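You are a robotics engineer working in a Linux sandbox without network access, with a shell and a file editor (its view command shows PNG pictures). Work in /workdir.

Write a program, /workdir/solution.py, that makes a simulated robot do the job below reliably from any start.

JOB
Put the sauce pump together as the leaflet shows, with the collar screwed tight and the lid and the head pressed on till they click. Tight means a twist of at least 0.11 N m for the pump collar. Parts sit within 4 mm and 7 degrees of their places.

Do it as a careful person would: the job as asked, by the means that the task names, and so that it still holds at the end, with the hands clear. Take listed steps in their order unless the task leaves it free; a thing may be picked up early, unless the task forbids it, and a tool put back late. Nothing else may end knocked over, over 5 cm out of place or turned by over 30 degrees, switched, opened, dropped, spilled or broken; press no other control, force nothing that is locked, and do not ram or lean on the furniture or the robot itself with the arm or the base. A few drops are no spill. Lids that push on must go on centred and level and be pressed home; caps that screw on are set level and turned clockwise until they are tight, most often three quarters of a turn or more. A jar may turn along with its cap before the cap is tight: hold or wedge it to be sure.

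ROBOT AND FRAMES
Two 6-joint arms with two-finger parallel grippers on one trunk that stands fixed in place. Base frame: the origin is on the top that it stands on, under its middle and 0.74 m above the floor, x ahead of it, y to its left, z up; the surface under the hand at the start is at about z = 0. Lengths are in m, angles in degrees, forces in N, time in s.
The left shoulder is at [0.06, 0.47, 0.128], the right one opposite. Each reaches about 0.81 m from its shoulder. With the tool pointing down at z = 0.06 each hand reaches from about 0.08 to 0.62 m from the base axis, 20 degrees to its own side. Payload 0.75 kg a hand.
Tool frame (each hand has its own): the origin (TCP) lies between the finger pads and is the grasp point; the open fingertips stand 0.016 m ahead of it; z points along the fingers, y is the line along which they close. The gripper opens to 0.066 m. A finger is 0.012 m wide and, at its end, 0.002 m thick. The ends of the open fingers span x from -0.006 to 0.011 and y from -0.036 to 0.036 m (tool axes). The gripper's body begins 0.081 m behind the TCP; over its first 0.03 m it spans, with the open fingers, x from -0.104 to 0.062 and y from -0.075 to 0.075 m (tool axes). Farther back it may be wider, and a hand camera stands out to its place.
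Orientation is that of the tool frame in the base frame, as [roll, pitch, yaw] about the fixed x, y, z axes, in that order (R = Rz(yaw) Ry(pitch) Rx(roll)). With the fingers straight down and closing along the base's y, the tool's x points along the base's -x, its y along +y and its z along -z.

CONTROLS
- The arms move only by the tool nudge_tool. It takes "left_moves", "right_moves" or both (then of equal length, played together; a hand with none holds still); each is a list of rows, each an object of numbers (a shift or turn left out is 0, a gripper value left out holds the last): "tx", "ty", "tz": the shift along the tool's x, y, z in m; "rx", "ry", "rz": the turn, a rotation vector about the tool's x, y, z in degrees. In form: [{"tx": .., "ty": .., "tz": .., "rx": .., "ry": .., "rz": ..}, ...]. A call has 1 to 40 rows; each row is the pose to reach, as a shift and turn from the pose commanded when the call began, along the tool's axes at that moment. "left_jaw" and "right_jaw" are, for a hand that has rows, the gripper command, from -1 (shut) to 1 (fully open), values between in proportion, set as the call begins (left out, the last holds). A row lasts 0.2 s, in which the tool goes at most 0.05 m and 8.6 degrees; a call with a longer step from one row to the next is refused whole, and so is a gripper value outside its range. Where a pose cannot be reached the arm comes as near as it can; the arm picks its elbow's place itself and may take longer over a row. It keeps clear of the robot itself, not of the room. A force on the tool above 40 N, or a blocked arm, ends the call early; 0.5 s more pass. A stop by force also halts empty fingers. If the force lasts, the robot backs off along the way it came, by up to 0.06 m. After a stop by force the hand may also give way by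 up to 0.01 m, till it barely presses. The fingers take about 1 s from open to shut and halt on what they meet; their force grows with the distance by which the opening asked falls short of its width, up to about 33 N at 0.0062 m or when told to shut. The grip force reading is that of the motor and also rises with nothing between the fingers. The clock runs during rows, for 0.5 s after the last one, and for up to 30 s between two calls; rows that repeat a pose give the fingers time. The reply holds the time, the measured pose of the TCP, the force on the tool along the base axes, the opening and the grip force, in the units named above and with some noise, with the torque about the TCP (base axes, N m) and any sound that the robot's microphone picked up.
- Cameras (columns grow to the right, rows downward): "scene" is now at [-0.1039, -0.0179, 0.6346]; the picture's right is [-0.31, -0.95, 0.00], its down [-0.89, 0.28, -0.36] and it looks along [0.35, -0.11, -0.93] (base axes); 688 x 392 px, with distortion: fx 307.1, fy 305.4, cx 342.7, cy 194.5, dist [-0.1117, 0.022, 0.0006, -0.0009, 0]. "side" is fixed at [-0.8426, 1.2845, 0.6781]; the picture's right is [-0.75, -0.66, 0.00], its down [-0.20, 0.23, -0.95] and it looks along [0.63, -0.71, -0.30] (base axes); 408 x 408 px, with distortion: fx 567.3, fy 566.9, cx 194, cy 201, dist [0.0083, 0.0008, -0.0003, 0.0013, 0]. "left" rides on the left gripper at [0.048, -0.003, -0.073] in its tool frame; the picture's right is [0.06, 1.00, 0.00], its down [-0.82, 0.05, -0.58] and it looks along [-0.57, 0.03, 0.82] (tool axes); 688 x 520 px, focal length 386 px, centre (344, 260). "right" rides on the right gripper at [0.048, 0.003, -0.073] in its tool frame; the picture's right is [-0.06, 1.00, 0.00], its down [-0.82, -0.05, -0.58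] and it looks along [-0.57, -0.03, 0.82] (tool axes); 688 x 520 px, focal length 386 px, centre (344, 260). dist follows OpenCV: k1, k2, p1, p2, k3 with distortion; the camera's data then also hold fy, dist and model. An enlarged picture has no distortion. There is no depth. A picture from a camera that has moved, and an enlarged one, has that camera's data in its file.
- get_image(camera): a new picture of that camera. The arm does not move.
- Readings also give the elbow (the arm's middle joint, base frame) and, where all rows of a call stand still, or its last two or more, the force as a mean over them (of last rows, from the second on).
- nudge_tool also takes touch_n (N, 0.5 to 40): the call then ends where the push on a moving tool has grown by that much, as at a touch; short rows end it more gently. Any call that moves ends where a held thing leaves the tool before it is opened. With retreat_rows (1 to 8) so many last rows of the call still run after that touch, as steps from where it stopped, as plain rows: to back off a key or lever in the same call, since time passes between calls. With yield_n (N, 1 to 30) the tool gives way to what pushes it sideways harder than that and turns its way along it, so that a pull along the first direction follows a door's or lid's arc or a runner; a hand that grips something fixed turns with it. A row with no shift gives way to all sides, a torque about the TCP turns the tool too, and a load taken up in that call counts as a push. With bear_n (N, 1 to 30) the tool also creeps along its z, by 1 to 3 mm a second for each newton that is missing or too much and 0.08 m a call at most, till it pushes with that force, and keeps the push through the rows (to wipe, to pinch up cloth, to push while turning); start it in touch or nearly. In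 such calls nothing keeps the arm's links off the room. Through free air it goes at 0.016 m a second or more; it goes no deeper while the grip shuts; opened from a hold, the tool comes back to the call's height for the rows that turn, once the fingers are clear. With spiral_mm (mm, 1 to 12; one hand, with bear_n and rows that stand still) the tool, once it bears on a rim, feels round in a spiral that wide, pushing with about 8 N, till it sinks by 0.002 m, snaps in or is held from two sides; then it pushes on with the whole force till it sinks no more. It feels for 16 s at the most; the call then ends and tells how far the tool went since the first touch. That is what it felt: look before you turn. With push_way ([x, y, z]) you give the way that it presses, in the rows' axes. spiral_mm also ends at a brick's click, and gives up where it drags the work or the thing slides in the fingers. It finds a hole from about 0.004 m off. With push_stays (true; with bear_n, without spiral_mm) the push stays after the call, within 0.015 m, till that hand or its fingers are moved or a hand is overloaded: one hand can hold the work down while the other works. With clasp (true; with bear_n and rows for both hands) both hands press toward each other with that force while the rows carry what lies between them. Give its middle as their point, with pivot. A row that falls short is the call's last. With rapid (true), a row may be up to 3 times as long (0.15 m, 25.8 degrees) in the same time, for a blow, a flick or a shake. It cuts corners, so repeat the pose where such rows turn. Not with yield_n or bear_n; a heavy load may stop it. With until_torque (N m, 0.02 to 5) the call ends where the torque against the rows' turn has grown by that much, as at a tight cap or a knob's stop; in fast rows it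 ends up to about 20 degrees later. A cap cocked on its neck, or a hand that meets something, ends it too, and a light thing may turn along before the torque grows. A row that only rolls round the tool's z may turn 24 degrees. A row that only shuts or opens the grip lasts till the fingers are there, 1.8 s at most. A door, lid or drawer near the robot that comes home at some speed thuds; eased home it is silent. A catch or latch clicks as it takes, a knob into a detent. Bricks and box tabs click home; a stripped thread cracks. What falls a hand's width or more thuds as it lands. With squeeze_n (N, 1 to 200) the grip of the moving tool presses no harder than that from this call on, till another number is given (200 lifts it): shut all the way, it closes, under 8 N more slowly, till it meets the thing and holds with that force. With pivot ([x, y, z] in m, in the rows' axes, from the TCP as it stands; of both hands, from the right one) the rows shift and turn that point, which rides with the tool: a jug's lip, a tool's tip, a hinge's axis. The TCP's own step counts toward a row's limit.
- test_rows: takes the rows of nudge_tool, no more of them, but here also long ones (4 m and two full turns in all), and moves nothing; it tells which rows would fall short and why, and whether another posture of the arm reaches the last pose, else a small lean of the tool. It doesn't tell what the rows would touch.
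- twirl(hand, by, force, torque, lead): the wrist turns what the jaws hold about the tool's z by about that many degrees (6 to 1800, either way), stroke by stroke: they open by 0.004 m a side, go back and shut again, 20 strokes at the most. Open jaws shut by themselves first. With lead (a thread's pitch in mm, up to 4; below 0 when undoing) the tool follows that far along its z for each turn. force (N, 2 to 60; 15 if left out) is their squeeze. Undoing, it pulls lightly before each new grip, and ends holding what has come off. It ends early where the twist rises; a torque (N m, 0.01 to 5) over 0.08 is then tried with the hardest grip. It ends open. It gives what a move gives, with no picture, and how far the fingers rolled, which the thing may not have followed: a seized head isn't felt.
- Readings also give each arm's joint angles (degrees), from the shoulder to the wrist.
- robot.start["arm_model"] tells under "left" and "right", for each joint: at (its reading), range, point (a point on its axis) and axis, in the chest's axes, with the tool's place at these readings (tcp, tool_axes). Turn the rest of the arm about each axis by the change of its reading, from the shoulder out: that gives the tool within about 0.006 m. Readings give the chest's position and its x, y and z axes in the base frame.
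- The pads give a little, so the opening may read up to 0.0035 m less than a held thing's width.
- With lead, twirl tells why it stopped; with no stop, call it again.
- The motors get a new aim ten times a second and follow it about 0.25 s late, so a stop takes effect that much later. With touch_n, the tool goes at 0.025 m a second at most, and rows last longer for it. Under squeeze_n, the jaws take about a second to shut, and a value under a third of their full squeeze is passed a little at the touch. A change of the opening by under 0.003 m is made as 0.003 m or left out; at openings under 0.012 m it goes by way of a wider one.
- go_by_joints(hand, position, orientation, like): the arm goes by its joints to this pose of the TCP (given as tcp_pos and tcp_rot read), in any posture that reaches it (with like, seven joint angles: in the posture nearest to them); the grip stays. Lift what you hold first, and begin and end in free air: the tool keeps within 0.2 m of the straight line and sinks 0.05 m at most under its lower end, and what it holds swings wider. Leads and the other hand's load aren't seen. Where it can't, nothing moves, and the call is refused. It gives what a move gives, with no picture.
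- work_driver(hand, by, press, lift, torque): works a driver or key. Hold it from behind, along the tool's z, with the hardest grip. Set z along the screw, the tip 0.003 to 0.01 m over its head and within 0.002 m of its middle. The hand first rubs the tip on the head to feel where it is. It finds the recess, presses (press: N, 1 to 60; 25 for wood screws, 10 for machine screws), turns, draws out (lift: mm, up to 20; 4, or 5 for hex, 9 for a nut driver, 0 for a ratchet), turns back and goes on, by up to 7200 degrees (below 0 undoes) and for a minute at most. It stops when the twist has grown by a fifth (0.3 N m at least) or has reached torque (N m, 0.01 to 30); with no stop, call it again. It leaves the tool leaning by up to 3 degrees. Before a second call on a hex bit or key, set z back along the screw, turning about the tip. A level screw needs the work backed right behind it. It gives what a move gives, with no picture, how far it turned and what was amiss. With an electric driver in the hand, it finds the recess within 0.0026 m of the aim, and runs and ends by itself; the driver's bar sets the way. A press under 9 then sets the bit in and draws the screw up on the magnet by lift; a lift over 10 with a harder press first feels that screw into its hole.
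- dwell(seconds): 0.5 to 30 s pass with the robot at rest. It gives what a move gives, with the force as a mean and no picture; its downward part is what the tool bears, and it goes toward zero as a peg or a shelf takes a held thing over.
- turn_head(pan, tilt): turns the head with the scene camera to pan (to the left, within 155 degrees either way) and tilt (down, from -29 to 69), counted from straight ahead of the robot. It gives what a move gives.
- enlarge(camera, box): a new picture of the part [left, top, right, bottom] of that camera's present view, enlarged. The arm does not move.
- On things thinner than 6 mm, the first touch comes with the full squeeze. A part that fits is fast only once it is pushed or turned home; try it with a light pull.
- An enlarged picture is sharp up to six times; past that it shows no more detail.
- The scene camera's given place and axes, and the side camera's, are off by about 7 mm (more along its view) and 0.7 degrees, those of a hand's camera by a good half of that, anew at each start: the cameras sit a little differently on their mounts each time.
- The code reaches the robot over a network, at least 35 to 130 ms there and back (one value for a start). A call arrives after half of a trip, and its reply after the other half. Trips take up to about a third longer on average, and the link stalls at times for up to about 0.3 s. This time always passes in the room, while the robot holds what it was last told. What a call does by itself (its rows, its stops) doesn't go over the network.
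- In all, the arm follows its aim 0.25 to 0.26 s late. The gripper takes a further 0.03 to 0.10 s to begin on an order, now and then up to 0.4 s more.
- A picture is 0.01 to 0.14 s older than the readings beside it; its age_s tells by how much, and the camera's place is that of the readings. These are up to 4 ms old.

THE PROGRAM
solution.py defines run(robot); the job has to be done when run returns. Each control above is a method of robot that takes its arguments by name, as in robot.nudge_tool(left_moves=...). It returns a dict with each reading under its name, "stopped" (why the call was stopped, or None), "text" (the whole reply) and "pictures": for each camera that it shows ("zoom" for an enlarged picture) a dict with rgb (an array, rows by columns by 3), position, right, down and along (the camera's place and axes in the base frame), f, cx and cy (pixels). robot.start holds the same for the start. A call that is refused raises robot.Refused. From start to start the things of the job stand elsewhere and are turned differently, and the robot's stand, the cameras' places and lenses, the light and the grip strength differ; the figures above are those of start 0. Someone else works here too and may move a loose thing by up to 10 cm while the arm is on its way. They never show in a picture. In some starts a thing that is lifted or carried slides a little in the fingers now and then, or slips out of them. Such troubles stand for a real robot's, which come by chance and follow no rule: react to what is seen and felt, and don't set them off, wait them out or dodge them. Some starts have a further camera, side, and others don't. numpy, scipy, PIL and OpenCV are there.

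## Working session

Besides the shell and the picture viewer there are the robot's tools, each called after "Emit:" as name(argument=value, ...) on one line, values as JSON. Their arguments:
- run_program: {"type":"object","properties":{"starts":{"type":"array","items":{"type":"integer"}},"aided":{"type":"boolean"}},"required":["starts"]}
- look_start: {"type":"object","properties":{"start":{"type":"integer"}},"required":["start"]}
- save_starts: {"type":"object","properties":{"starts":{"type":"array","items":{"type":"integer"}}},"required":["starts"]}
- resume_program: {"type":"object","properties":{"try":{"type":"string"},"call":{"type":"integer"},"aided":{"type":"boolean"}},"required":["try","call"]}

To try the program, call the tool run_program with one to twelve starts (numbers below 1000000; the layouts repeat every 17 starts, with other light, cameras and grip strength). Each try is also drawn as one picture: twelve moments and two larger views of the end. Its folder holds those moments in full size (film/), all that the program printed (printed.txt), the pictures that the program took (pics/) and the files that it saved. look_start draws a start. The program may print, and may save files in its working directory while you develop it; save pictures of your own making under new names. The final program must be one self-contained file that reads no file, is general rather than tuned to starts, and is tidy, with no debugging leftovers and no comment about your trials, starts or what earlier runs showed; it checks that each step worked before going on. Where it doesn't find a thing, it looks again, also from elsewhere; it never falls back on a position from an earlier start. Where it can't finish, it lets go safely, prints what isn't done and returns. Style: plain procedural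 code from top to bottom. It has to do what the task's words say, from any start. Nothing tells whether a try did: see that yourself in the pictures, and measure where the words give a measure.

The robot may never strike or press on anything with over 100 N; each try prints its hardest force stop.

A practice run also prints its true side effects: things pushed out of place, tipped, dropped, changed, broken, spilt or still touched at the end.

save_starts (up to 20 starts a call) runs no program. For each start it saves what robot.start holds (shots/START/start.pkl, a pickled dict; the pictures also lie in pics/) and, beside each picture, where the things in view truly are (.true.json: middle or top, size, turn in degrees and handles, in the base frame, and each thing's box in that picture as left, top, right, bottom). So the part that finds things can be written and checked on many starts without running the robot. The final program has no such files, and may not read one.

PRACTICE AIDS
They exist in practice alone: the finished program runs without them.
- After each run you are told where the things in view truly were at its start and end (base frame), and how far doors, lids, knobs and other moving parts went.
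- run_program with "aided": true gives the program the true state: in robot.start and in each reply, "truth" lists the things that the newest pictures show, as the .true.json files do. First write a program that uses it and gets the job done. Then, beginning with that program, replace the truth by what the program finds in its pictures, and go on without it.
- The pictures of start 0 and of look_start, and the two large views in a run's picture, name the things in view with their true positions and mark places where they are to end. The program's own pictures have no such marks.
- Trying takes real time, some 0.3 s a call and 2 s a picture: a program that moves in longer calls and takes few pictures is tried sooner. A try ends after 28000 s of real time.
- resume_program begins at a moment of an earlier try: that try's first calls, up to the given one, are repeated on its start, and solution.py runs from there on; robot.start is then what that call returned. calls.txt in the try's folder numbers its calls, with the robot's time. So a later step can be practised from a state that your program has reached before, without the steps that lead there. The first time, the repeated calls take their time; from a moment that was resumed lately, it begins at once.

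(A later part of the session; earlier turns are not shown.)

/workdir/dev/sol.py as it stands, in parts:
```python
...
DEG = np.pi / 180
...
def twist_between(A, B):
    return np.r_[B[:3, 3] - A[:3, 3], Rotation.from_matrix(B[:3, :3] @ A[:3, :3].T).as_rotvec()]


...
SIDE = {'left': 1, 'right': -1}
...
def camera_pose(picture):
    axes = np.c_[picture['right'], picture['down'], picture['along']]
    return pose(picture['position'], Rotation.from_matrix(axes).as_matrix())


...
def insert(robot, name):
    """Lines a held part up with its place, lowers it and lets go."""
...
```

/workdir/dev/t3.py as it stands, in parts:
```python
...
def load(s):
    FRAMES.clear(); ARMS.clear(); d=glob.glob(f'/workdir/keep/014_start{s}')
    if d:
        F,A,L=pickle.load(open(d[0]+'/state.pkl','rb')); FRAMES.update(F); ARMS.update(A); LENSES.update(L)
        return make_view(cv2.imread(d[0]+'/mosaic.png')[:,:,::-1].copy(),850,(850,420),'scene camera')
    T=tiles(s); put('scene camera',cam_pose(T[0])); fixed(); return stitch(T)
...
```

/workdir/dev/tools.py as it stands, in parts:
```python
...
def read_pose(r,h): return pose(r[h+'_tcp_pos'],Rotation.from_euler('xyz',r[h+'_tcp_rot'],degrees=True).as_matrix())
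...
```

```bash
cd /workdir && cut -c1-210 runs/015_start13/log.txt | head -230
```

```text
   4/   4 c5  drive left n1 push 0 want [-114.3 -103.2   42.8] short [ 0.9 -1.7 -1.9] F [6.6, -1.2, 4.6] w 66.0 q [-25. -22. 100.   0. 100.   0.]
   6/   5 c6  drive right n1 push 0 want [-45.8 -26.3  34.8] short [ 1.4  0.5 -2.3] F [5.5, 3.2, 2.9] w 66.0 q [ 25. -22. 100.   0. 100.   0.]
   6/   5 c6  survey
   6/  13 c15   find leaflet
   6/  13 c15    -> find 0.957 cpu 0.5
   6/  13 c15   find works board
   6/  14 c15    -> find 0.559 cpu 0.7
   6/  14 c15   find cap board
   6/  14 c15    -> find 0.564 cpu 0.4
   6/  14 c15   find pot
   6/  14 c15    -> find 0.751 cpu 0.1
   6/  14 c15   find lid
   6/  15 c15    -> find 0.760 cpu 0.2
   6/  15 c15   find collar
   6/  15 c15    -> find 0.707 cpu 0.3
   6/  15 c15   find head
   6/  15 c15    -> find 0.787 cpu 0.5
   6/  15 c15   find barrel
   6/  16 c15    -> find 0.764 cpu 0.4
   6/  16 c15   find plunger
   6/  16 c15    -> find 0.717 cpu 0.3
   6/  16 c15   find spring
   6/  17 c15    -> find 0.481 cpu 0.6
   6/  17 c15   find ball
   6/  17 c15    -> find 0.593 cpu 0.2
   6/  17 c15  post_camera left (0.330) (45,55,65)
  15/  20 c16   drive left n1 push 0 want [-135.  -261.1  -18.6] short [-0.8 -0.8  3. ] F [-1.7, 7.5, -6.0] w 66.0 q [-76.  -9.  93.  -3.  79.   9.]
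  15/  20 c16   -> post_camera True cpu 0.0
  15/  21 c17  obs 1 pot [74] | left [ 3.1 -5.7  4.2] 1.8 cpu 0.1
  15/  21 c17  post_camera right (0.330) (45,55,65)
  18/  23 c18   drive right n1 push 0 want [-133.   232.3  -16.7] short [0.4 0.6 3.7] F [-0.1, -5.5, -2.9] w 66.0 q [ 74. -14.  97.   3.  79. -10.]
  18/  23 c18   -> post_camera True cpu 0.0
  18/  25 c19  obs 2 pot [79] | right [ 6.9  3.2 -1.8] 2.8 cpu 0.1
  18/  25 c19  survey
  22/  26 c20   drive left n1 push 0 want [137.7 264.5  16. ] short [ 0.7  3.7 -2.2] F [5.2, -3.3, 4.1] w 66.0 q [-25. -22. 100.   0. 100.   0.]
  26/  29 c21   drive right n1 push 0 want [ 129.3 -231.1   20.1] short [ 0.1 -0.4 -1. ] F [3.5, 2.8, 3.3] w 66.0 q [ 25. -22. 100.   0. 100.   0.]
  26/  38 c30  fetch lid
  26/  38 c30   choose_grasp lid
  26/  38 c30    -> choose_grasp (left,2093) cpu 0.4
  30/  40 c31   drive left n1 push 0 want [  -1.9 -150.5 -200.1] short [-1.8 -1.3  0.9] F [1.1, -1.5, 3.1] w 66.0 q [-50.   1. 115.  -0.  63.  -5.]
  30/  42 c32   obs 3 lid [70] | lid [-0.1 -1.1  0.2] 0.3 | left [-0.9  2.1 -1.4] 0.6 cpu 0.1
  30/  42 c32   choose_grasp lid (left)
  30/  42 c32    -> choose_grasp (left,2093) cpu 0.4
  32/  43 c33   jaws {'left_jaw': 0.67} 0.055 0.066
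  34/  44 c34   settle left [-0.4 -5.2 -3.9] 1.1 -> [0.9 0.1 1.9] 0.5 in 1
  34/  44 c34   close_on left lid 2093
  37/  45 c36    settle left [  0.9   0.2 -34.1] 0.5 -> [ 0.5 -0.4 -0.1] 0.4 in 2
  37/  46 c37    obs 4 lid [56] | lid [-0.4  0.5  0.2] 0.2 | left [ 0.1 -0.1 -0.1] 0.2 cpu 0.1
  37/  46 c37    settle left [0.1 0.6 0.2] 0.4 -> [0.1 0.6 0.2] 0.4 in 0
  39/  47 c38    jaws {'left_jaw': -1.0, 'squeeze_n': 200} 0.0385 0.066
  41/  51 c40   obs 5 lid [56] | lid [-0.1  0.2 -0.1] 0.3 cpu 0.0
  41/  51 c40  insert lid
  45/  54 c41   drive left n2 push 0 want [-123.9 -231.    91.7] short [ 0.1 -0.3  3.1] F [-1.6, 14.5, -6.1] w 38.5 q [-79.  30.  57.   0.  94.  -5.]
  45/  54 c41   post_camera right (0.190,0.240) (15,25,35)
  50/  57 c42    drive right n1 push 0 want [ -76.8  213.3 -105.1] short [-0.4 -0.3  1.8] F [2.8, -0.1, 1.6] w 66.0 q [  39.  -14.  132.   67.   59. -105.]
  50/  57 c42    -> post_camera True cpu 0.1
  50/  61 c45   obs 6 lid [76 56 68] | lid [1.6 0.7 1. ] 0.2 | left [1.7 0.7 1. ] 0.2 | right [ 6.4 -0.7  3.5] 0.6 | pot [-0.1  0.1  0. ] 0.0 cpu 0.3
  55/  64 c48   settle left [ -0.6  -0.3 -14.2] 0.6 -> [-0.1  0.   0.3] 0.1 in 3
  55/  68 c51   obs 7 lid [80 55 70] | lid [-0.2 -0.3  0.5] 0.1 | left [-0.1 -0.3  0.5] 0.1 | right [-0.2  0.4  0.8] 0.1 | pot [-0.1 -0.3  0. ] 0.0 cpu 0.3
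  66/  75 c58   settle left [ 0.5  0.1 -6.2] 0.2 -> [-0.3 -0.3 -0.2] 0.7 in 7
  66/  78 c61   obs 8 lid [82 54 72] | lid [-0.2  0.   0. ] 0.1 | left [-0.2  0.   0.1] 0.1 | right [ 0.3 -0.2  0.4] 0.0 | pot [-0. -0.  0.] 0.0 cpu 0.3
  66/  78 c61   settle left [ 0.2 -0.2 -0.4] 0.7 -> [ 0.2 -0.2 -0.4] 0.7 in 0
  68/  79 c62   drive left n1 push 0 want [ 0.3 -0.7 -8.3] short [-0.8 -0.3 -2.5] F [-1.9, 13.5, -2.9] w 38.5
  71/  80 c63   drive left n2 push 0 want [ -0.9   0.7 -11.5] short [-0.9  0.8 -3.7] F [2.8, -15.6, 4.1] w 38.4
  71/  80 c63   press left 30
  72/  81 c64    drive left n1 push 6 want [ 0.  0. -0.] short [-0.1 -0.5 -0.5] F [-1.5, 10.7, -3.3] w 38.4
  73/  82 c65    drive left n1 push 9 want [-0.1 -0.5 -0. ] short [ 0.3 -0.5  2. ] F [1.0, 2.6, 7.3] w 38.4
  75/  83 c66    drive left n1 push 13 want [ 0.3 -0.5  0. ] short [ 0.3 -0.9  0.2] F [1.8, -10.5, 10.7] w 38.4
  76/  85 c67    drive left n1 push 16 want [ 0.3 -0.9  0. ] short [ 0.3 -0.7  0.1] F [0.7, 1.5, 14.1] w 38.4
  78/  86 c68    drive left n1 push 20 want [ 0.3 -0.7  0. ] short [ 0.3 -1.  -0. ] F [-2.0, 5.8, 11.2] w 38.4
  79/  87 c69       TEXT nudge_tool ['heard: snap'] None
  79/  87 c69    drive left n1 push 23 want [ 0.3 -1.  -0. ] short [ 0.4 -1.3  1. ] F [1.7, -2.1, 23.9] w 38.4
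  80/  88 c70    drive left n1 push 27 want [ 0.4 -1.3 -0. ] short [ 0.4 -1.3 -0. ] F [1.0, -6.0, 22.0] w 38.4
  82/  89 c71    drive left n1 push 30 want [ 0.4 -1.3 -0. ] short [ 0.4 -1.4  0.6] F [1.0, -0.2, 27.2] w 38.4
  83/  90 c72    drive left n1 push 0 want [0. 0. 0.] short [-0.   0.2  0.2] F [-1.1, 11.5, -9.8] w 38.2
  85/  91 c73   jaws {'left_jaw': 0.41} 0.0461 0.066
  87/  94 c77   obs 9 lid [79 65 70] | lid [0.  0.2 0.9] 0.2 | left [-0.1 -0.1  0.3] 0.1 | right [ 0.2 -0.2 -0. ] 0.1 | pot [-0.  0.  0.] 0.0 cpu 0.2
  87/  94 c77  survey
  92/  95 c78   drive left n1 push 0 want [126.5 385.  105.7] short [ 0.  -0.4 -6.2] F [6.2, -3.3, 5.3] w 46.1 q [-25. -22. 100.   0. 100.   0.]
  97/  98 c79   drive right n1 push 0 want [  75.9 -217.5  106.3] short [ 3.6 -1.2  2.2] F [-0.8, 1.0, -4.4] w 66.0 q [ 25. -22. 100.   0. 100.   0.]
  97/ 104 c88  fetch barrel
  97/ 104 c88   choose_grasp barrel
  97/ 105 c88    -> choose_grasp (right,116) cpu 1.0
 102/ 106 c89   drive right n1 push 0 want [ -54.5  194.6 -100.8] short [-4.8  2.4  1.6] F [1.3, 0.5, 2.9] w 66.0 q [ 62. -13. 113.  -0.  65.   2.]
 102/ 107 c90   obs 10 barrel [70] | barrel [-0.8  0.6  0.3] 0.6 | right [ 1.4  1.8 -1.9] 1.1 | pot [ 0.4 -0.2  0. ] 0.0 cpu 0.1
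 102/ 108 c90   choose_grasp barrel (right)
 102/ 108 c90    -> choose_grasp (right,116) cpu 0.6
 104/ 109 c91   jaws {'right_jaw': 0.33} 0.0461 0.0439
 107/ 110 c93   settle right [-5.4  4.  -4. ] 0.9 -> [ 1.8 -0.9 -0.5] 0.5 in 2
 107/ 110 c93   close_on right barrel 116
 109/ 111 c94    settle right [  6.4   6.8 -35.4] 0.5 -> [ 0.8  1.1 -1. ] 0.2 in 1
 109/ 113 c95    obs 11 barrel [64] | barrel [-0.4 -0.4  0.4] 0.3 | right [ 0.4 -0.7 -0.1] 0.3 | pot [-0.2  0.   0. ] 0.0 cpu 0.1
 111/ 113 c96    settle right [-1.5  2.1  0.1] 0.1 -> [ 0.6 -0.3 -0.3] 0.5 in 1
 112/ 114 c97    jaws {'right_jaw': -1.0, 'squeeze_n': 200} 0.0461 0.0279
 115/ 117 c99   obs 12 barrel [63] | barrel [-0.4  0.9  1.5] 0.8 | right [ 0.2  0.6 -0.3] 0.4 | pot [0.2 0.  0. ] 0.0 cpu 0.1
 115/ 117 c99  insert barrel
 118/ 119 c100   drive right n2 push 0 want [-76.9 150.9 116.6] short [-0.7  2.5  0.9] F [-1.3, -11.1, -8.0] w 27.9 q [79. 14. 58. -1. 93.  4.]
 118/ 119 c100   post_camera left (0.190,0.240) (15,25,35)
 122/ 122 c101    drive left n1 push 0 want [ -99.7 -269.5  -45.5] short [-0.3 -1.2  0.6] F [1.1, -0.4, 4.8] w 46.1 q [-57. -12. 108. -36.  62.  25.]
 122/ 122 c101    -> post_camera True cpu 0.0
 122/ 125 c104   obs 13 barrel [72 58 77] | barrel [-0.5  0.5 -0.4] 0.9 | left [-0.1  0.8 -0.2] 0.5 | right [-0.4  1.1 -0.8] 0.9 | pot [-0.3  0.1  0. ] 0.0 cpu 0.4
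 127/ 128 c107   settle right [ -0.7   2.8 -13.3] 0.8 -> [-0.5  0.1  0.6] 0.7 in 3
 127/ 130 c110   obs 14 barrel [93 58 77] | barrel [ 0.2 -0.  -1. ] 0.1 | left [ 0.1 -0.1  0. ] 0.1 | right [ 0.3  0.2 -1. ] 0.1 | pot [-0.  -0.1  0. ] 0.0 cpu 0.4
 135/ 136 c115   settle right [-2.   1.3 -4. ] 0.8 -> [ 0.1 -0.1 -1.3] 1.0 in 5
 135/ 139 c118   obs 15 barrel [93 59 80] | barrel [-0.3 -0.  -0.3] 0.1 | left [0.4 0.1 0.3] 0.1 | right [-0.2  0.  -0.2] 0.1 | pot [-0.1 -0.1  0. ] 0.0 cpu 0.4
 147/ 148 c126   settle right [-1.3  1.4 -0.7] 1.3 -> [-0.1  1.4 -1.9] 1.3 in 8
 147/ 150 c129   obs 16 barrel [92 58 78] | barrel [-0.1 -0.2 -0.2] 0.1 | left [-0.1 -0.1 -0.1] 0.0 | right [-0.1 -0.1 -0.3] 0.1 | pot [-0.   0.1  0. ] 0.0 cpu 0.3
 159/ 158 c137   settle right [-1.7  2.4 -1.4] 1.2 -> [-0.5  0.8 -1.1] 1.2 in 8
 159/ 161 c140   obs 17 barrel [88 57 78] | barrel [-0.   0.1  0. ] 0.1 | left [-0.1 -0.  -0. ] 0.1 | right [-0.1  0.1  0. ] 0.1 | pot [ 0. -0.  0.] 0.0 cpu 0.4
 170/ 169 c148   settle right [-1.8  1.7 -0.6] 1.2 -> [ 0.7 -0.8 -0.6] 1.4 in 8
 172/ 170 c149   drive right n1 push 0 want [ 0.9  2.  -8.4] short [ 0.6  0.6 -2. ] F [-0.6, -1.8, 1.3] w 27.9
 175/ 172 c150   drive right n3 push 0 want [ -2.7  -3.  -22.1] short [ 0.9 -0.6  0.4] F [4.4, 11.7, 4.7] w 27.9
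 175/ 175 c153   obs 18 barrel [90 54 69] | barrel [-0.3  0.2 -0.5] 0.7 | left [ 0.  -0.1 -0.5] 0.1 | right [-0.4  0.5  0.7] 0.5 | pot [0.2 0.1 0. ] 0.0 cpu 0.4
 178/ 177 c154   drive right n3 push 0 want [ -0.8  -0.9 -23.6] short [ 1.5 -0.6 -0.3] F [3.2, 11.3, 3.0] w 27.9
 178/ 180 c157   obs 19 barrel [ 0 54 56] | barrel [ 0.2 -1.1  0.1] 0.2 | left [-0.1  0.  -0.1] 0.1 | right [ 0.1 -1.   0.3] 0.1 | pot [0.1 0.1 0. ] 0.0 cpu 0.3
 181/ 182 c158   drive right n3 push 0 want [ -0.2   0.9 -24.7] short [ 2.1 -0.5 -0.8] F [0.1, 2.3, 2.5] w 27.7
 181/ 184 c161   obs 20 barrel [ 0 56 52] | barrel [ 0.4 -0.8 -0.9] 0.4 | left [ 0.1  0.2 -0.1] 0.1 | right [ 0.4 -0.2 -0.5] 0.1 | pot [ 0. -0.  0.] 0.0 cpu 0.3
 184/ 186 c162   drive right n3 push 0 want [  0.4   0.6 -24.7] short [ 1.3 -0.8 -1.5] F [-1.0, 0.5, 2.6] w 27.7
 184/ 189 c165   obs 21 barrel [ 0 57 53] | barrel [ 0.2 -0.6 -0.1] 0.3 | left [ 0.1  0.  -0.1] 0.0 | right [ 0.4 -0.5 -0. ] 0.2 | pot [-0.1  0.2  0. ] 0.0 cpu 0.3
 186/ 191 c166   drive right n2 push 0 want [ -0.8   0.7 -16.3] short [ 1.4 -1.1 -2.1] F [0.7, 1.4, 6.6] w 27.7
 188/ 192 c167   jaws {'right_jaw': 0.09} 0.0461 0.0357
 190/ 196 c171   obs 22 barrel [69 62 57] | barrel [0.4 0.  1.2] 0.5 | left [ 0.1 -0.   0. ] 0.0 | right [-0.4  0.3 -0.4] 0.1 | pot [0.1 0.  0. ] 0.0 cpu 0.3
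 190/ 196 c171  survey
 194/ 197 c172   drive left n1 push 0 want [103.8 266.8  45.7] short [2.6 3.5 1.3] F [-0.4, -1.5, -5.3] w 46.1 q [-25. -22. 100.   0. 100.   0.]
 198/ 199 c173   drive right n1 push 0 want [ 131.2 -343.2   83.4] short [-0.4 -1.7 -3.3] F [4.4, 3.7, 3.9] w 35.7 q [ 25. -22. 100.   0. 100.   0.]
 198/ 205 c182  fetch ball
 198/ 205 c182   choose_grasp ball
 198/ 206 c182    -> choose_grasp (right,237) cpu 0.5
 202/ 208 c183   drive right n1 push 0 want [   1.6   56.2 -226.7] short [3.9 4.3 1.1] F [2.0, -0.8, 3.4] w 35.7 q [ 36.  -7. 130.  -0.  57.   6.]
 202/ 209 c184   obs 23 ball [59] | ball [-1.1 -0.6 -0.2] 0.0 | right [4.8 1.6 0.2] 0.4 cpu 0.1
 202/ 209 c184   choose_grasp ball (right)
 202/ 209 c184    -> choose_grasp (right,237) cpu 0.4
 204/ 209 c185   jaws {'right_jaw': -0.15} 0.0461 0.0277
 206/ 210 c186   settle right [-1.3  1.8 -7.5] 0.9 -> [-0.  -2.4 -0.3] 1.2 in 1
 206/ 210 c186   close_on right ball 237
 209/ 212 c188    settle right [  0.   -2.6 -36.3] 1.2 -> [ 0.4 -0.4  0.9] 0.5 in 2
 209/ 213 c189    obs 24 ball [58] | ball [-0.3  0.4  0.1] 0.0 | right [ 0.6 -0.3  0.6] 0.6 cpu 0.1
 211/ 214 c190    settle right [-0.9  1.   0.9] 0.8 -> [-0.5  0.2  0.4] 0.7 in 1
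 213/ 215 c191       truth ball [0.269, -0.313, 0.015] yaw -22.0 tilt 9
 213/ 215 c191    jaws {'right_jaw': -1.0, 'squeeze_n': 12} 0.0461 0.0118
 216/ 217 c193   obs 25 ball [58] | ball [ 0.5 -0.  -0.9] 0.3 | right [-0.  -0.4 -0.7] 0.3 cpu 0.1
 216/ 217 c193  insert ball
 220/ 220 c194   drive right n2 push 0 want [-127.9  299.2  134.1] short [0.  0.9 1.9] F [-1.9, -9.4, -3.8] w 11.7 q [ 77.  11.  82.   4.  72. -13.]
 220/ 220 c194   post_camera left (0.190,0.240) (15,25,35)
 224/ 222 c195    drive left n1 push 0 want [ -99.6 -264.6  -27.5] short [-6.2 -1.6  0.8] F [0.4, 1.4, 4.4] w 46.1 q [-57. -12. 105. -35.  64.  23.]
 224/ 222 c195    -> post_camera True cpu 0.0
 224/ 225 c198   obs 26 ball [ 0 39 73] | ball [-0.8 -1.7  1.2] 0.4 | left [ 0.   1.  -0.7] 0.4 | right [-0.9 -0.9  0.4] 0.4 | pot [0.2 0.2 0. ] 0.0 cpu 0.3
 227/ 227 c200   settle right [ -0.6   3.1 -14.7] 0.7 -> [ 0.4 -0.7  1. ] 0.5 in 2
 227/ 229 c203   obs 27 ball [ 0 79 58] | ball [ 0.4  0.  -0.2] 0.2 | left [-0. -0.  0.] 0.0 | right [ 0.2 -0.1 -0.1] 0.2 | pot [0.  0.1 0. ] 0.0 cpu 0.3
 238/ 235 c210   settle right [-1.9  0.2 -4.5] 0.5 -> [-0.4  0.1  0.1] 0.9 in 7
 238/ 238 c213   obs 28 ball [ 0 80 73] | ball [ 0.2  0.1 -0.1] 0.1 | left [0.1 0.1 0.1] 0.0 | right [ 0.1  0.1 -0.1] 0.1 | pot [-0.  -0.1  0. ] 0.0 cpu 0.3
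 243/ 240 c216   settle right [-2.8  0.8  0.4] 1.0 -> [ 0.1 -0.2 -0.6] 1.0 in 3
 243/ 243 c219   obs 29 ball [ 0 80 70] | ball [-0.1 -0.   0.3] 0.0 | left [0.  0.1 0. ] 0.0 | right [-0.1 -0.   0.3] 0.0 | pot [ 0.1 -0.   0. ] 0.0 cpu 0.3
 254/ 250 c227   settle right [-1.8  0.6 -0.1] 1.1 -> [0.3 0.8 1.6] 2.0 in 8
 254/ 252 c230   obs 30 ball [ 0 76 74] | ball [ 0.2 -0.1 -0.1] 0.1 | left [ 0.2 -0.1 -0.1] 0.0 | right [ 0.1 -0.  -0.1] 0.1 | pot [ 0.1 -0.   0. ] 0.0 cpu 0.3
 266/ 259 c238   settle right [-2.4  1.1  2.1] 1.9 -> [ 0.4 -0.7  0.7] 2.2 in 8
 268/ 260 c239   drive right n1 push 0 want [ 0.3 -0.6 -0.2] short [ 0.  -0.4 -0.2] F [0.4, -0.9, -1.3] w 11.7
 269/ 261 c240   drive right n1 push 0 want [ 0.  -0.4 -0.1] short [ 0.2  0.1 -0.5] F [-0.3, 0.1, -0.7] w 11.7
 270/ 261 c241      truth ball [0.147, -0.014, 0.041] yaw 104.0 tilt 135
 270/ 261 c241   jaws {'right_jaw': -0.4} 0.0461 0.0198
 272/ 262 c242  survey
 276/ 264 c243   drive left n1 push 0 want [ 96.7 264.5  29.6] short [1.5 1.4 4. ] F [-0.5, -0.4, -5.6] w 46.1 q [-25. -22. 100.   0. 100.   0.]
 280/ 266 c244   drive right n1 push 0 want [ 129.3 -344.9   69.8] short [ 0.8 -2.4 -5.6] F [4.3, 2.0, 3.6] w 19.8 q [ 25. -22. 100.   0. 100.   0.]
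 280/ 272 c253  fetch spring
 280/ 272 c253   choose_grasp spring
 280/ 275 c253    -> choose_grasp (right,7347) cpu 3.1
 292/ 278 c254   drive right n2 push 0 want [-171.3  225.7 -213.7] short [2.9 2.6 5.3] F [-1.5, 1.8, 3.4] w 19.8 q [111.  20. 118. -56.  86. -42.]
 292/ 279 c255   obs 31 spring [40] | spring [-2.5  1.8  0.2] 2.1 | right [ 7.  -8.1 -3.8] 0.6 | pot [-0.5  0.7  0. ] 0.0 cpu 0.1
 292/ 279 c255   choose_grasp spring (right)
 292/ 282 c255    -> choose_grasp (right,7347) cpu 2.6
 296/ 283 c256   jaws {'right_jaw': 0.07} 0.0461 0.0357
 297/ 285 c257   settle right [ 0.7 10.7  6. ] 3.6 -> [-0.6  0.8  0.5] 0.2 in 1
 297/ 285 c257   close_on right spring 7347
 301/ 286 c259    settle right [ 32.    0.7 -14.7] 0.2 -> [ 0.5 -0.7 -0.6] 0.5 in 2
 301/ 287 c260    obs 32 spring [43] | spring [-1.9 -0.4  0.6] 2.2 | right [ 0.8 -1.7  0.2] 0.6 | pot [0.1 1.3 0. ] 0.0 cpu 0.1
 307/ 290 c264    settle right [-1.5 -1.1 -0.4] 2.5 -> [ 0.6 -0.3 -0. ] 1.2 in 4
 308/ 291 c265       truth spring [0.143, -0.14, 0.038] yaw 173.0 tilt 2
 308/ 291 c265    jaws {'right_jaw': -1.0, 'squeeze_n': 200} 0.0461 0.0178
 311/ 293 c267   obs 33 spring [44] | spring [-2.2 -1.7 -0.7] 2.2 | right [ 0.  -1.7 -0.3] 0.2 | pot [0.  0.6 0. ] 0.0 cpu 0.1
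 311/ 293 c267  insert spring
 314/ 296 c268   drive right n2 push 0 want [  4.1 129.6 139.7] short [ 2.6 -1.7 -3.4] F [0.6, -8.7, -2.8] w 17.4 q [100.   6.  99. -65.  66. -86.]
 314/ 296 c268   post_camera left (0.190,0.240) (15,25,35)
 318/ 300 c269    drive left n1 push 0 want [-101.3 -264.2  -24.6] short [-5.1 -1.5 -1.1] F [1.1, -0.4, 5.1] w 46.1 q [-57. -12. 106. -35.  64.  23.]
 318/ 300 c269    -> post_camera True cpu 0.0
 318/ 302 c272   obs 34 spring [62 41 59] | spring [ 3.4 -3.2 -1.2] 1.1 | left [-0.5  1.1 -0.1] 0.2 | right [ 4.  -2.2 -2.1] 0.6 | pot [-0.3 -1.8  0. ] 0.0 cpu 0.4
 322/ 305 c274   settle right [ -1.6  -1.5 -18. ] 1.1 -> [ 1.  -1.1 -0.1] 0.2 in 2
 322/ 308 c277   obs 35 spring [67 41 59] | spring [ 0.5 -0.3 -0.5] 0.2 | left [ 0.   0.1 -0.2] 0.0 | right [ 0.6 -0.3 -0.4] 0.1 | pot [-0.2  0.   0. ] 0.0 cpu 0.5
 324/ 309 c278   settle right [-0.4 -1.7 -6. ] 0.1 -> [ 0.4 -0.  -0.3] 0.6 in 1
 324/ 312 c281   obs 36 spring [63 42 56] | spring [ 0.1 -0.3 -0.4] 0.1 | left [-0.   0.1 -0. ] 0.0 | right [ 0.1 -0.3 -0.5] 0.1 | pot [-0.1 -0.   0. ] 0.0 cpu 0.4
 335/ 319 c288   settle right [-0.8 -1.  -0.6] 0.7 -> [ 0.1 -0.3 -1. ] 1.0 in 7
 336/ 320 c289   drive right n1 push 0 want [ 0.1  0.6 -8.7] short [ 0.9 -0.7 -4.1] F [0.2, -7.1, 5.0] w 17.3
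 339/ 322 c290   drive right n3 push 0 want [  0.6  -2.4 -24.3] short [ 0.3 -0.6  1. ] F [-0.8, 1.0, 3.9] w 17.2
 339/ 324 c293   obs 37 spring [66 42 49] | spring [ 1.3 -1.  -0.7] 0.6 | left [-0.1  0.1  0.3] 0.0 | right [ 1.5 -0.8 -0.5] 0.2 | pot [-0.1  0.   0. ] 0.0 cpu 0.4
 342/ 327 c294   drive right n3 push 0 want [ -1.7  -0.6 -23. ] short [-0.2 -0.2  0.3] F [-0.6, 1.8, 3.5] w 17.2
 342/ 330 c297   obs 38 spring [57 42 54] | spring [ 0.8  0.1 -0.6] 0.7 | left [-0.1 -0.1 -0.1] 0.0 | right [ 1.1 -0.2 -0.7] 0.2 | pot [-0.  -0.1  0. ] 0.0 cpu 0.4
 344/ 332 c298      truth ball [0.146, -0.013, 0.041] yaw 101.0 tilt 127
 344/ 332 c298   drive right n1 push 0 want [-1.4 -1.  -6.5] short [-0.2 -0.1  0.6] F [0.5, 2.2, 3.1] w 17.2
 345/ 333 c299      truth ball [0.146, -0.013, 0.041] yaw 102.0 tilt 131
 345/ 333 c299      truth spring [0.146, -0.013, 0.089] yaw -169.0 tilt 0
 345/ 333 c299   jaws {'right_jaw': -0.22} 0.0461 0.0263
 347/ 334 c300  survey
 351/ 335 c301   drive left n1 push 0 want [ 99.  262.1  27.1] short [-0.9  3.4  1.8] F [0.1, -0.3, -5.1] w 46.1 q [-25. -22. 100.   0. 100.   0.]
 358/ 338 c302   drive right n1 push 0 want [ 169.2 -333.9  108.1] short [ 1.5 -2.1 -5.4] F [-0.5, 1.1, -4.0] w 26.3 q [ 25. -22. 100.   0. 100.   0.]
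 358/ 344 c311  fetch plunger
 358/ 344 c311   choose_grasp plunger
 358/ 345 c311    -> choose_grasp (right,1085) cpu 0.9
 364/ 346 c312   drive right n1 push 0 want [-130.3   97.6 -165. ] short [-2.3 -1.2 -0.4] F [1.6, 0.1, 2.9] w 26.3 q [ 66. -12. 123.  -0.  84.   7.]
 364/ 347 c313   obs 39 plunger [77] | plunger [1.3 0.1 0.1] 1.9 | right [-1.2  1.8  0.5] 0.7 cpu 0.1
 364/ 347 c313   choose_grasp plunger (right)
 364/ 348 c313    -> choose_grasp (right,1085) cpu 0.9
 366/ 349 c314   jaws {'right_jaw': -0.18} 0.0461 0.0263
 367/ 350 c315   settle right [-2.7 -6.  -8.8] 2.6 -> [-1.  -0.6 -2.2] 0.3 in 1
 367/ 350 c315   close_on right plunger 1085
 369/ 350 c316    settle right [ -3.9  -9.1 -37.1] 0.3 -> [ 1.4 -0.2  0.6] 0.1 in 1
 369/ 352 c317    obs 40 plunger [61] | plunger [-1.8 -0.   0.9] 3.5 | right [ 1.1 -0.8 -1. ] 0.6 cpu 0.1
 374/ 354 c320    settle right [-1.1  0.4  2.7] 3.2 -> [0.1 0.3 0.5] 0.3 in 3
 375/ 354 c321    jaws {'right_jaw': -1.0, 'squeeze_n': 200} 0.0461 0.0105
 378/ 357 c323   obs 41 plunger [63] | plunger [-1.4 -0.3  1.5] 0.8 | right [-1.1  0.1  1. ] 0.4 cpu 0.1
 378/ 357 c323  insert plunger
 385/ 361 c324   drive right n2 push 0 want [ -4.7 265.3 129.2] short [-0.1 -1.7  6. ] F [-1.1, -12.1, -6.6] w 10.5 q [  85.   14.   65.  -11.   91. -126.]
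 385/ 361 c324   post_camera left (0.190,0.240) (15,25,35)
 388/ 363 c325    drive left n1 push 0 want [-103.  -264.1  -26.5] short [-5.2  1.5  1.7] F [0.8, -0.4, 4.0] w 46.1 q [-57. -12. 105. -35.  64.  23.]
 388/ 363 c325    -> post_camera True cpu 0.0
 388/ 366 c328   obs 42 plunger [57 52 46] | plunger [-1. -2.  3.] 1.1 | left [-0.2  0.9 -0.5] 0.2 | right [-1.  -2.5 -0.6] 0.8 | pot [0.5 0.1 0. ] 0.0 cpu 0.6
 392/ 369 c330   settle right [  0.9  -0.9 -12.9] 1.5 -> [ 0.9 -0.5 -0.9] 0.4 in 2
 392/ 372 c333   obs 43 plunger [51 58 52] | plunger [ 0.  -0.3  0. ] 0.5 | left [-0.1  0.1  0.2] 0.1 | right [ 0.2 -0.4 -0. ] 0.5 | pot [-0.  -0.1  0. ] 0.0 cpu 0.5
 405/ 383 c341   settle right [-0.8 -2.1 -6.9] 0.8 -> [ 0.5  0.8 -0.5] 1.1 in 8
 405/ 386 c344   obs 44 plunger [55 55 51] | plunger [-0.1 -0.1 -0.1] 0.4 | left [-0.   0.1 -0.2] 0.1 | right [-0.1 -0.2  0. ] 0.1 | pot [-0.   0.1  0. ] 0.0 cpu 0.5
 409/ 389 c346      truth ball [0.145, -0.013, 0.041] yaw 104.0 tilt 133
 410/ 391 c347      truth barrel [0.143, -0.015, 0.096] yaw 97.0 tilt 4
```

View /workdir/runs/015_start13/film.png

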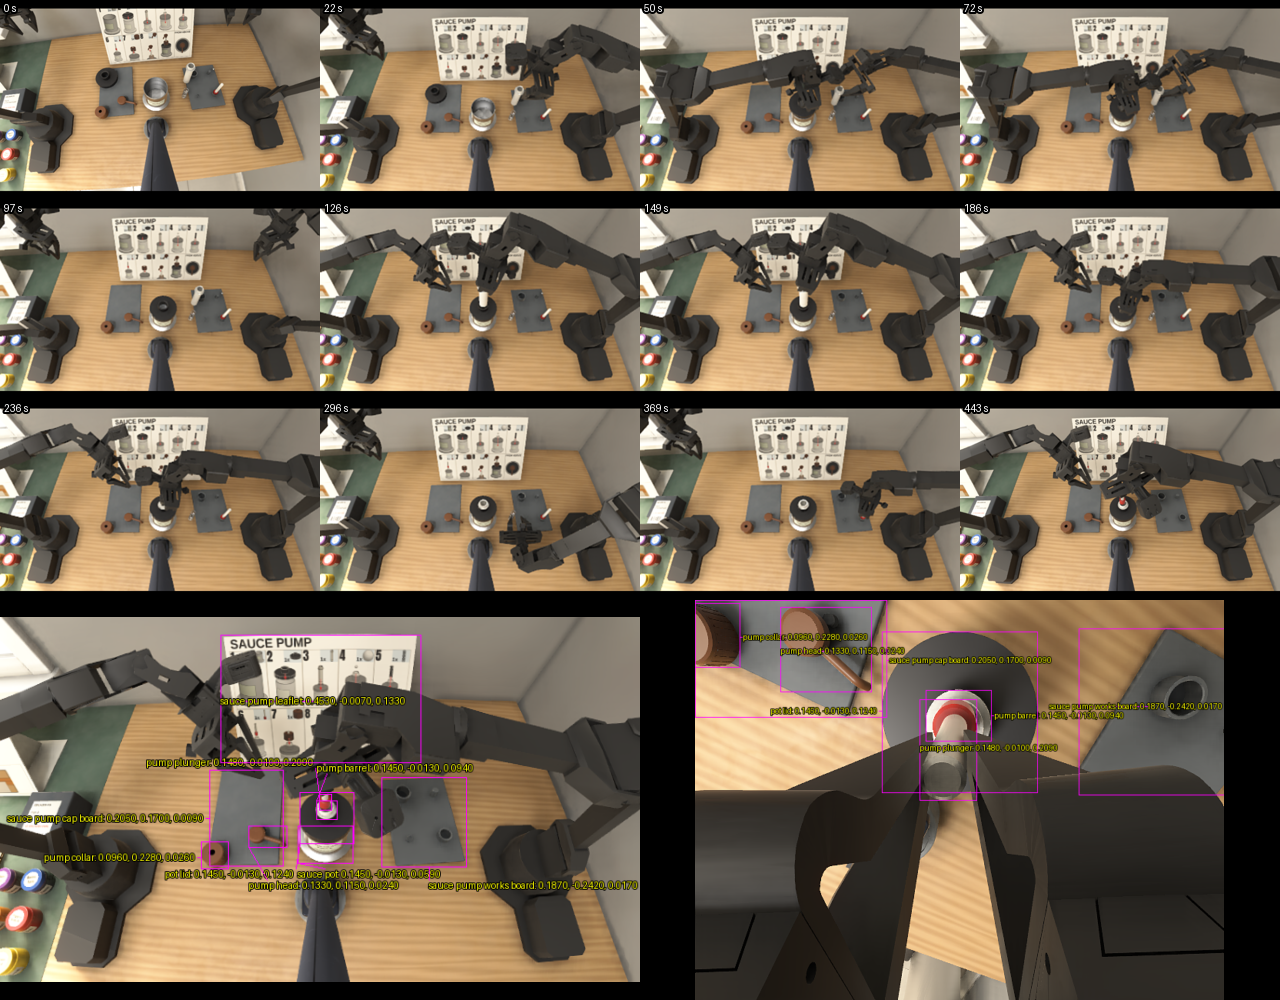

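```bash
cd /workdir && cut -c1-210 runs/015_start13/log.txt | sed -n '231,260p'; cut -c1-180 runs/015_start1/log.txt | sed -n '/press left/,$p' | head -40;  cut -c1-180 runs/015_start5/log.txt | sed -n '/press left/,$p' | head -40
```

```text
 410/ 391 c347      truth ball [0.141, -0.017, 0.042] yaw 106.0 tilt 137
 410/ 391 c347      truth spring [0.144, -0.015, 0.09] yaw -170.0 tilt 4
 411/ 392 c348      truth barrel [0.144, -0.013, 0.095] yaw 97.0 tilt 2
 411/ 392 c348      truth ball [0.143, -0.013, 0.041] yaw 105.0 tilt 138
 411/ 392 c348      truth spring [0.145, -0.013, 0.089] yaw -170.0 tilt 2
 413/ 393 c349      truth barrel [0.146, -0.013, 0.094] yaw 97.0 tilt 0
 413/ 393 c349      truth ball [0.146, -0.013, 0.041] yaw 89.0 tilt 123
 413/ 393 c349      truth spring [0.147, -0.013, 0.089] yaw -170.0 tilt 0
 417/ 397 c352   settle right [-1.5 -0.9 -0.4] 0.7 -> [-3.  -0.3 -1.8] 0.8 in 8
 417/ 400 c355   obs 45 plunger [56 56 51] | plunger [-0.2 -0.3  0.2] 0.2 | left [-0.1  0.2  0.3] 0.0 | right [-0.2 -0.3 -0.2] 0.2 | pot [ 0.1 -0.   0. ] 0.0 cpu 0.5
 430/ 413 c363   settle right [-4.6 -1.3 -2.1] 0.8 -> [-0.1 -0.7 -1.8] 1.7 in 8
 430/ 416 c366   obs 46 plunger [54 56 52] | plunger [ 0.7 -0.1 -0. ] 1.3 | left [0.  0.1 0. ] 0.0 | right [ 0.1 -0.2 -0.1] 0.1 | pot [-0.   0.1  0. ] 0.0 cpu 0.4
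 442/ 429 c374   settle right [-3.8 -1.9 -1.9] 0.2 -> [ 0.7 -0.  -1.6] 1.4 in 8
 443/ 430 c375   drive right n1 push 0 want [ 0.6  1.6 -9.3] short [ 0.8  0.8 -9.4] F [-0.6, 1.5, 22.5] w 10.7
 443/ 430 c375   !! SETBACK the plunger does not go in
 443/ 430 c375  Traceback (most recent call last):
  File "solution.py", line 1449, in run
    try: _run(_Robot(robot))
         ~~~~^^^^^^^^^^^^^^^
  File "solution.py", line 1382, in run
    insert(robot, name)
    ~~~~~~^^^^^^^^^^^^^
  File "solution.py", line 1400, in g
    try: r=f(*a,**k)
           ~^^^^^^^^
  File "solution.py", line 1359, in insert
    raise Setback(f'the {name} does not go in')
<run_path>.Setback: the plunger does not go in

 443/ 430 c375  END
  78/  86 c72   press left 30
  80/  87 c73    drive left n1 push 6 want [ 0. -0.  0.] short [ 0.  -0.3  0.4] F [3.1, -12.5, 5.3] w 38.9
  81/  88 c74    drive left n1 push 9 want [ 0.  -0.3 -0. ] short [ 0.  -0.2  0.4] F [-2.8, 7.9, 1.9] w 38.9
  83/  89 c75    drive left n1 push 13 want [ 0.  -0.2 -0. ] short [-0.3  0.1  0.2] F [-3.1, 9.1, 5.9] w 38.9
  84/  91 c76       TEXT nudge_tool ['heard: snap'] None
  84/  91 c76    drive left n1 push 16 want [-0.3  0.1 -0. ] short [-0.4  0.8  1.3] F [-0.2, 6.0, 8.3] w 38.9
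  85/  92 c77    drive left n1 push 20 want [-0.4  0.8 -0. ] short [-0.5  0.8  0.1] F [3.5, -12.0, 19.8] w 38.9
  87/  93 c78    drive left n1 push 23 want [-0.5  0.8 -0. ] short [-0.5  0.7  0.1] F [-0.7, 3.3, 18.7] w 38.9
  88/  94 c79    drive left n1 push 27 want [-0.5  0.7  0. ] short [-0.5  0.8  0. ] F [2.0, -8.7, 25.5] w 38.9
  89/  95 c80    drive left n1 push 30 want [-0.5  0.8 -0. ] short [-0.5  0.8  0.2] F [-0.4, 3.3, 22.3] w 38.9
  91/  96 c81    drive left n1 push 0 want [0. 0. 0.] short [ 0.2 -0.4 -0.3] F [-4.3, 14.1, -10.6] w 38.9
  92/  96 c82   jaws {'left_jaw': 0.42} 0.0468 0.0661
  94/ 100 c86   obs 9 lid [72 71 71] | lid [ 0.2 -0.2  1.3] 0.4 | left [-1.2  0.1  0.5] 0.3 | right [ 0.  -0.2 -0.3] 0.1 | pot [0.  0.1 0. ] 0.0 cpu 0.3
  94/ 100 c86  survey
  98/ 102 c87   drive left n1 push 0 want [ 82.  397.7  99.2] short [-0.1 -1.2 -1.1] F [4.7, -3.4, 5.6] w 46.8 q [-25. -22. 100.   0. 100.   0.]
 103/ 104 c88   drive right n1 push 0 want [  53.5 -187.7  113.7] short [1.8 1.1 3.8] F [-0.2, 0.4, -5.6] w 66.1 q [ 25. -22. 100.   0. 100.   0.]
 103/ 110 c97   find pot
 103/ 110 c97    -> find 0.198 cpu 0.2
 103/ 110 c97  fetch barrel
 103/ 110 c97   choose_grasp barrel
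 103/ 110 c97  Traceback (most recent call last):
  File "solution.py", line 1449, in run
    try: _run(_Robot(robot))
         ~~~~^^^^^^^^^^^^^^^
  File "solution.py", line 1381, in run
    fetch(robot, name)
    ~~~~~^^^^^^^^^^^^^
  File "solution.py", line 1400, in g
    try: r=f(*a,**k)
           ~^^^^^^^^
  File "solution.py", line 1276, in fetch
    choice = choose_grasp(name, hands)
  File "solution.py", line 1400, in g
    try: r=f(*a,**k)
           ~^^^^^^^^
  File "solution.py", line 1225, in choose_grasp
    best = min(best, (costs[index] + placing_cost(hand, name, index, known), (hand, index)), key=lambda pair: pair[0])
                                     ~~~~~~~~~~~~^^^^^^^^^^^^^^^^^^^^^^^^^^
  File "solution.py", line 1199, in placing_cost
    known[key] = placings(hand, name, tools[index], widths[index])[0].min()
  70/  82 c62   press left 30
  71/  83 c63    drive left n1 push 6 want [ 0. -0. -0.] short [ 0.  -0.2  0.1] F [2.4, -6.4, 6.7] w 38.3
  72/  84 c64    drive left n1 push 9 want [ 0.  -0.2 -0. ] short [-0.1 -0.1  0.3] F [-1.4, 5.6, 8.0] w 38.3
  74/  86 c65    drive left n1 push 13 want [-0.1 -0.1  0. ] short [-0.  -0.3  0.1] F [4.9, -12.0, 14.5] w 38.3
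  75/  87 c66    drive left n1 push 16 want [-0.  -0.3 -0. ] short [ 0.1 -0.4 -0. ] F [3.9, -10.3, 17.1] w 38.3
  77/  87 c67       TEXT nudge_tool ['heard: snap'] None
  77/  87 c67    drive left n1 push 20 want [ 0.1 -0.4 -0. ] short [-0.2 -1.   1.1] F [-3.9, 12.7, 15.7] w 38.3
  78/  88 c68    drive left n1 push 23 want [-0.2 -1.   0. ] short [-0.  -1.2  0.1] F [5.0, -8.4, 21.5] w 38.3
  80/  90 c69    drive left n1 push 27 want [-0.  -1.2  0. ] short [-0.1 -1.2 -0. ] F [-1.3, 5.9, 24.5] w 38.3
  81/  91 c70    drive left n1 push 30 want [-0.1 -1.2  0. ] short [-0.1 -1.2  0. ] F [-3.0, 13.0, 25.2] w 38.3
  82/  91 c71    drive left n1 push 0 want [0. 0. 0.] short [0.3 0.3 0.3] F [-0.9, 1.6, 0.1] w 38.3
  83/  92 c72   jaws {'left_jaw': 0.4} 0.0463 0.066
  86/  95 c76   obs 9 lid [72 67 63] | lid [0.2 0.3 0.8] 0.4 | left [ 2.8 -1.4  1.8] 0.4 | right [ 0.1  0.5 -0.4] 0.1 | pot [ 0.1 -0.1  0. ] 0.0 cpu 0.3
  86/  96 c76  survey
  93/  97 c77   drive left n1 push 0 want [ 48.4 409.7 108.3] short [ 3.2 -0.2 -2.1] F [5.7, -3.1, 4.2] w 46.3 q [-25. -22. 100.   0. 100.   0.]
  97/  99 c78   drive right n1 push 0 want [  51.  -196.   109.7] short [3.5 3.1 2.5] F [0.2, -0.6, -4.8] w 66.0 q [ 25. -22. 100.   0. 100.   0.]
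  97/ 105 c87   find pot
  97/ 105 c87    -> find 0.193 cpu 0.2
  97/ 105 c87  fetch barrel
  97/ 105 c87   choose_grasp barrel
  97/ 105 c87  Traceback (most recent call last):
  File "solution.py", line 1449, in run
    try: _run(_Robot(robot))
         ~~~~^^^^^^^^^^^^^^^
  File "solution.py", line 1381, in run
    fetch(robot, name)
    ~~~~~^^^^^^^^^^^^^
  File "solution.py", line 1400, in g
    try: r=f(*a,**k)
           ~^^^^^^^^
  File "solution.py", line 1276, in fetch
    choice = choose_grasp(name, hands)
  File "solution.py", line 1400, in g
    try: r=f(*a,**k)
           ~^^^^^^^^
  File "solution.py", line 1225, in choose_grasp
    best = min(best, (costs[index] + placing_cost(hand, name, index, known), (hand, index)), key=lambda pair: pair[0])
                                     ~~~~~~~~~~~~^^^^^^^^^^^^^^^^^^^^^^^^^^
  File "solution.py", line 1199, in placing_cost
    known[key] = placings(hand, name, tools[index], widths[index])[0].min()
```

```bash
cd /workdir && ls runs/015_start13 | tr '\n' ' ' | cut -c1-600; python3 - <<'E'
import cv2,numpy as np
ims=[cv2.imread(f'runs/015_start13/o{n:03d}.jpg') for n in (35,44)]
cv2.imwrite('tmp/a.png',cv2.resize(np.vstack(ims),None,fx=0.75,fy=0.75,interpolation=cv2.INTER_AREA))
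E
```

```text
calls.txt film film.png log.txt o001.jpg o001.pkl o002.jpg o002.pkl o003.jpg o003.pkl o004.jpg o004.pkl o005.jpg o005.pkl o006.jpg o006.pkl o007.jpg o007.pkl o008.jpg o008.pkl o009.jpg o009.pkl o010.jpg o010.pkl o011.jpg o011.pkl o012.jpg o012.pkl o013.jpg o013.pkl o014.jpg o014.pkl o015.jpg o015.pkl o016.jpg o016.pkl o017.jpg o017.pkl o018.jpg o018.pkl o019.jpg o019.pkl o020.jpg o020.pkl o021.jpg o021.pkl o022.jpg o022.pkl o023.jpg o023.pkl o024.jpg o024.pkl o025.jpg o025.pkl o026.jpg o026.pkl o027.jpg o027.pkl o028.jpg o028.pkl o029.jpg o029.pkl o030.jpg o030.pkl o031.jpg o031.pkl o032.jpg o
```

View /workdir/tmp/a.png

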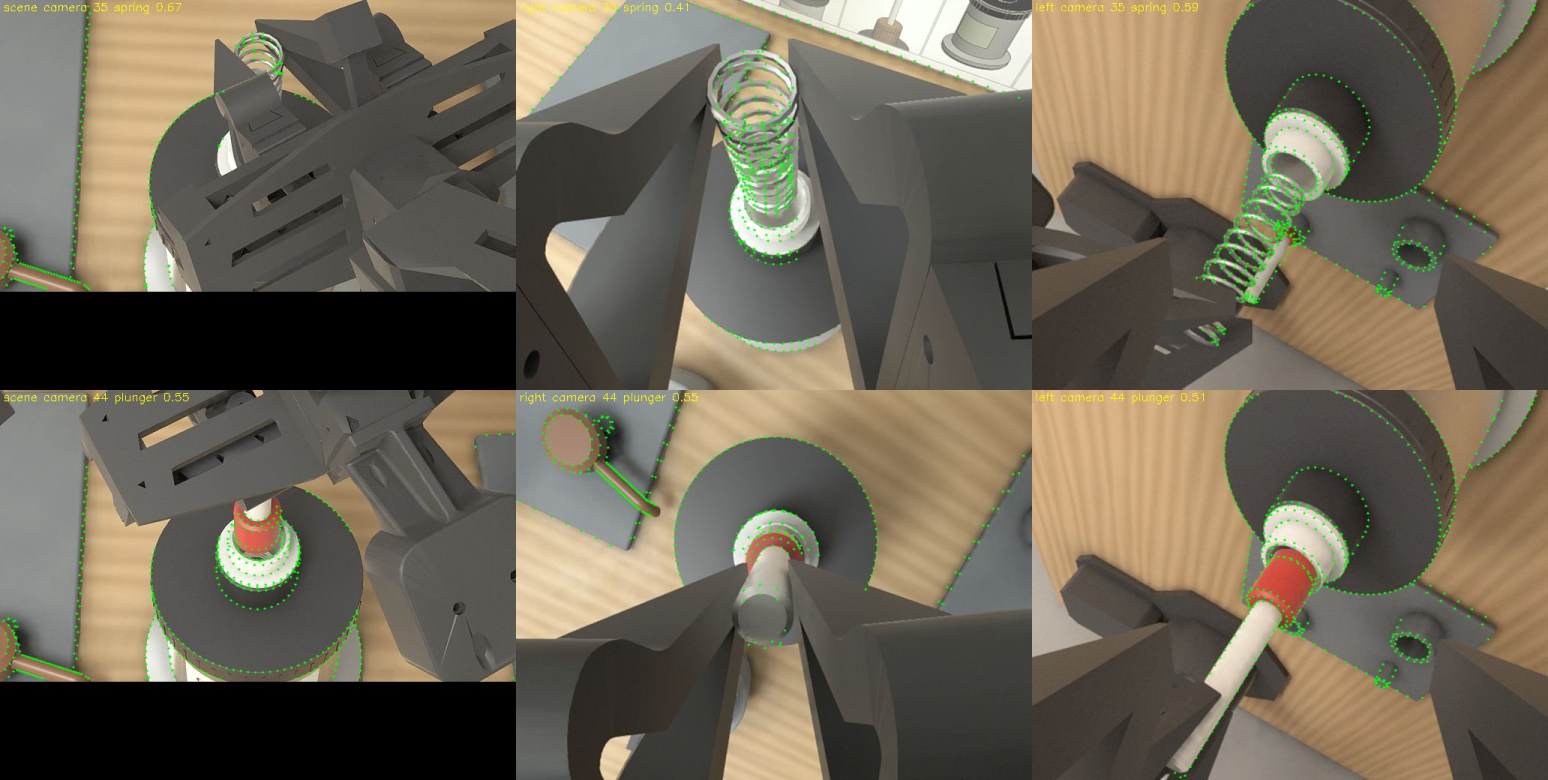

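```bash
cd /workdir && python3 - <<'E'
import sys; sys.path.insert(0,'dev')
from tools import *
import pickle
for s in (1,5,13):
    st=pickle.load(open(f'shots/{s}/start.pkl','rb'))
    F,A,V,n,d=pickle.load(open(f'runs/015_start{s}/o001.pkl','rb'))
    for h in SIDE:
        m=inv(read_pose(st,h))@camera_pose(st['pictures'][h])
        w=twist_between(m,A[h]['mount'])
        print(s,h,m[:3,3]*1000,w[:3]*1000,w[3:]/DEG)
print(st['pictures']['left'].keys(), st['pictures']['left']['right'])
E
head -8 runs/015_start13/calls.txt | cut -c1-200; ls runs/015_start13/pics | head
```

```text
1 left [ 47.24  -2.56 -73.88] [ 0.1 -0.   0. ] [ 0.03 -0.02 -0.01]
1 right [ 47.63   1.71 -71.69] [-0.22 -0.   -0.18] [-0.02  0.08 -0.  ]
5 left [ 48.15  -3.31 -73.69] [-0.17  0.06 -0.14] [-0.02  0.03  0.03]
5 right [ 48.57   3.54 -71.95] [-0.   0.1 -0. ] [0.01 0.01 0.02]
13 left [ 48.25  -2.43 -73.81] [-0. -0. -0.] [ 0.    0.04 -0.  ]
13 right [ 46.64   3.47 -72.01] [0.1  0.13 0.11] [ 0.08 -0.04  0.  ]
dict_keys(['position', 'right', 'down', 'along', 'f', 'cx', 'cy', 'age_s', 'rgb']) [-0.06  1.    0.  ]
1 1.2 s turn_head
2 1.2 s get_image
3 1.4 s get_image
4 1.5 s get_image
5 3.8 s nudge_tool
6 5.9 s nudge_tool
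7 6.0 s enlarge
8 6.1 s enlarge
000_left.json
000_left.png
000_right.json
000_right.png
000_scene.json
000_scene.png
000_side.json
000_side.png
002_scene.json
002_scene.png
```

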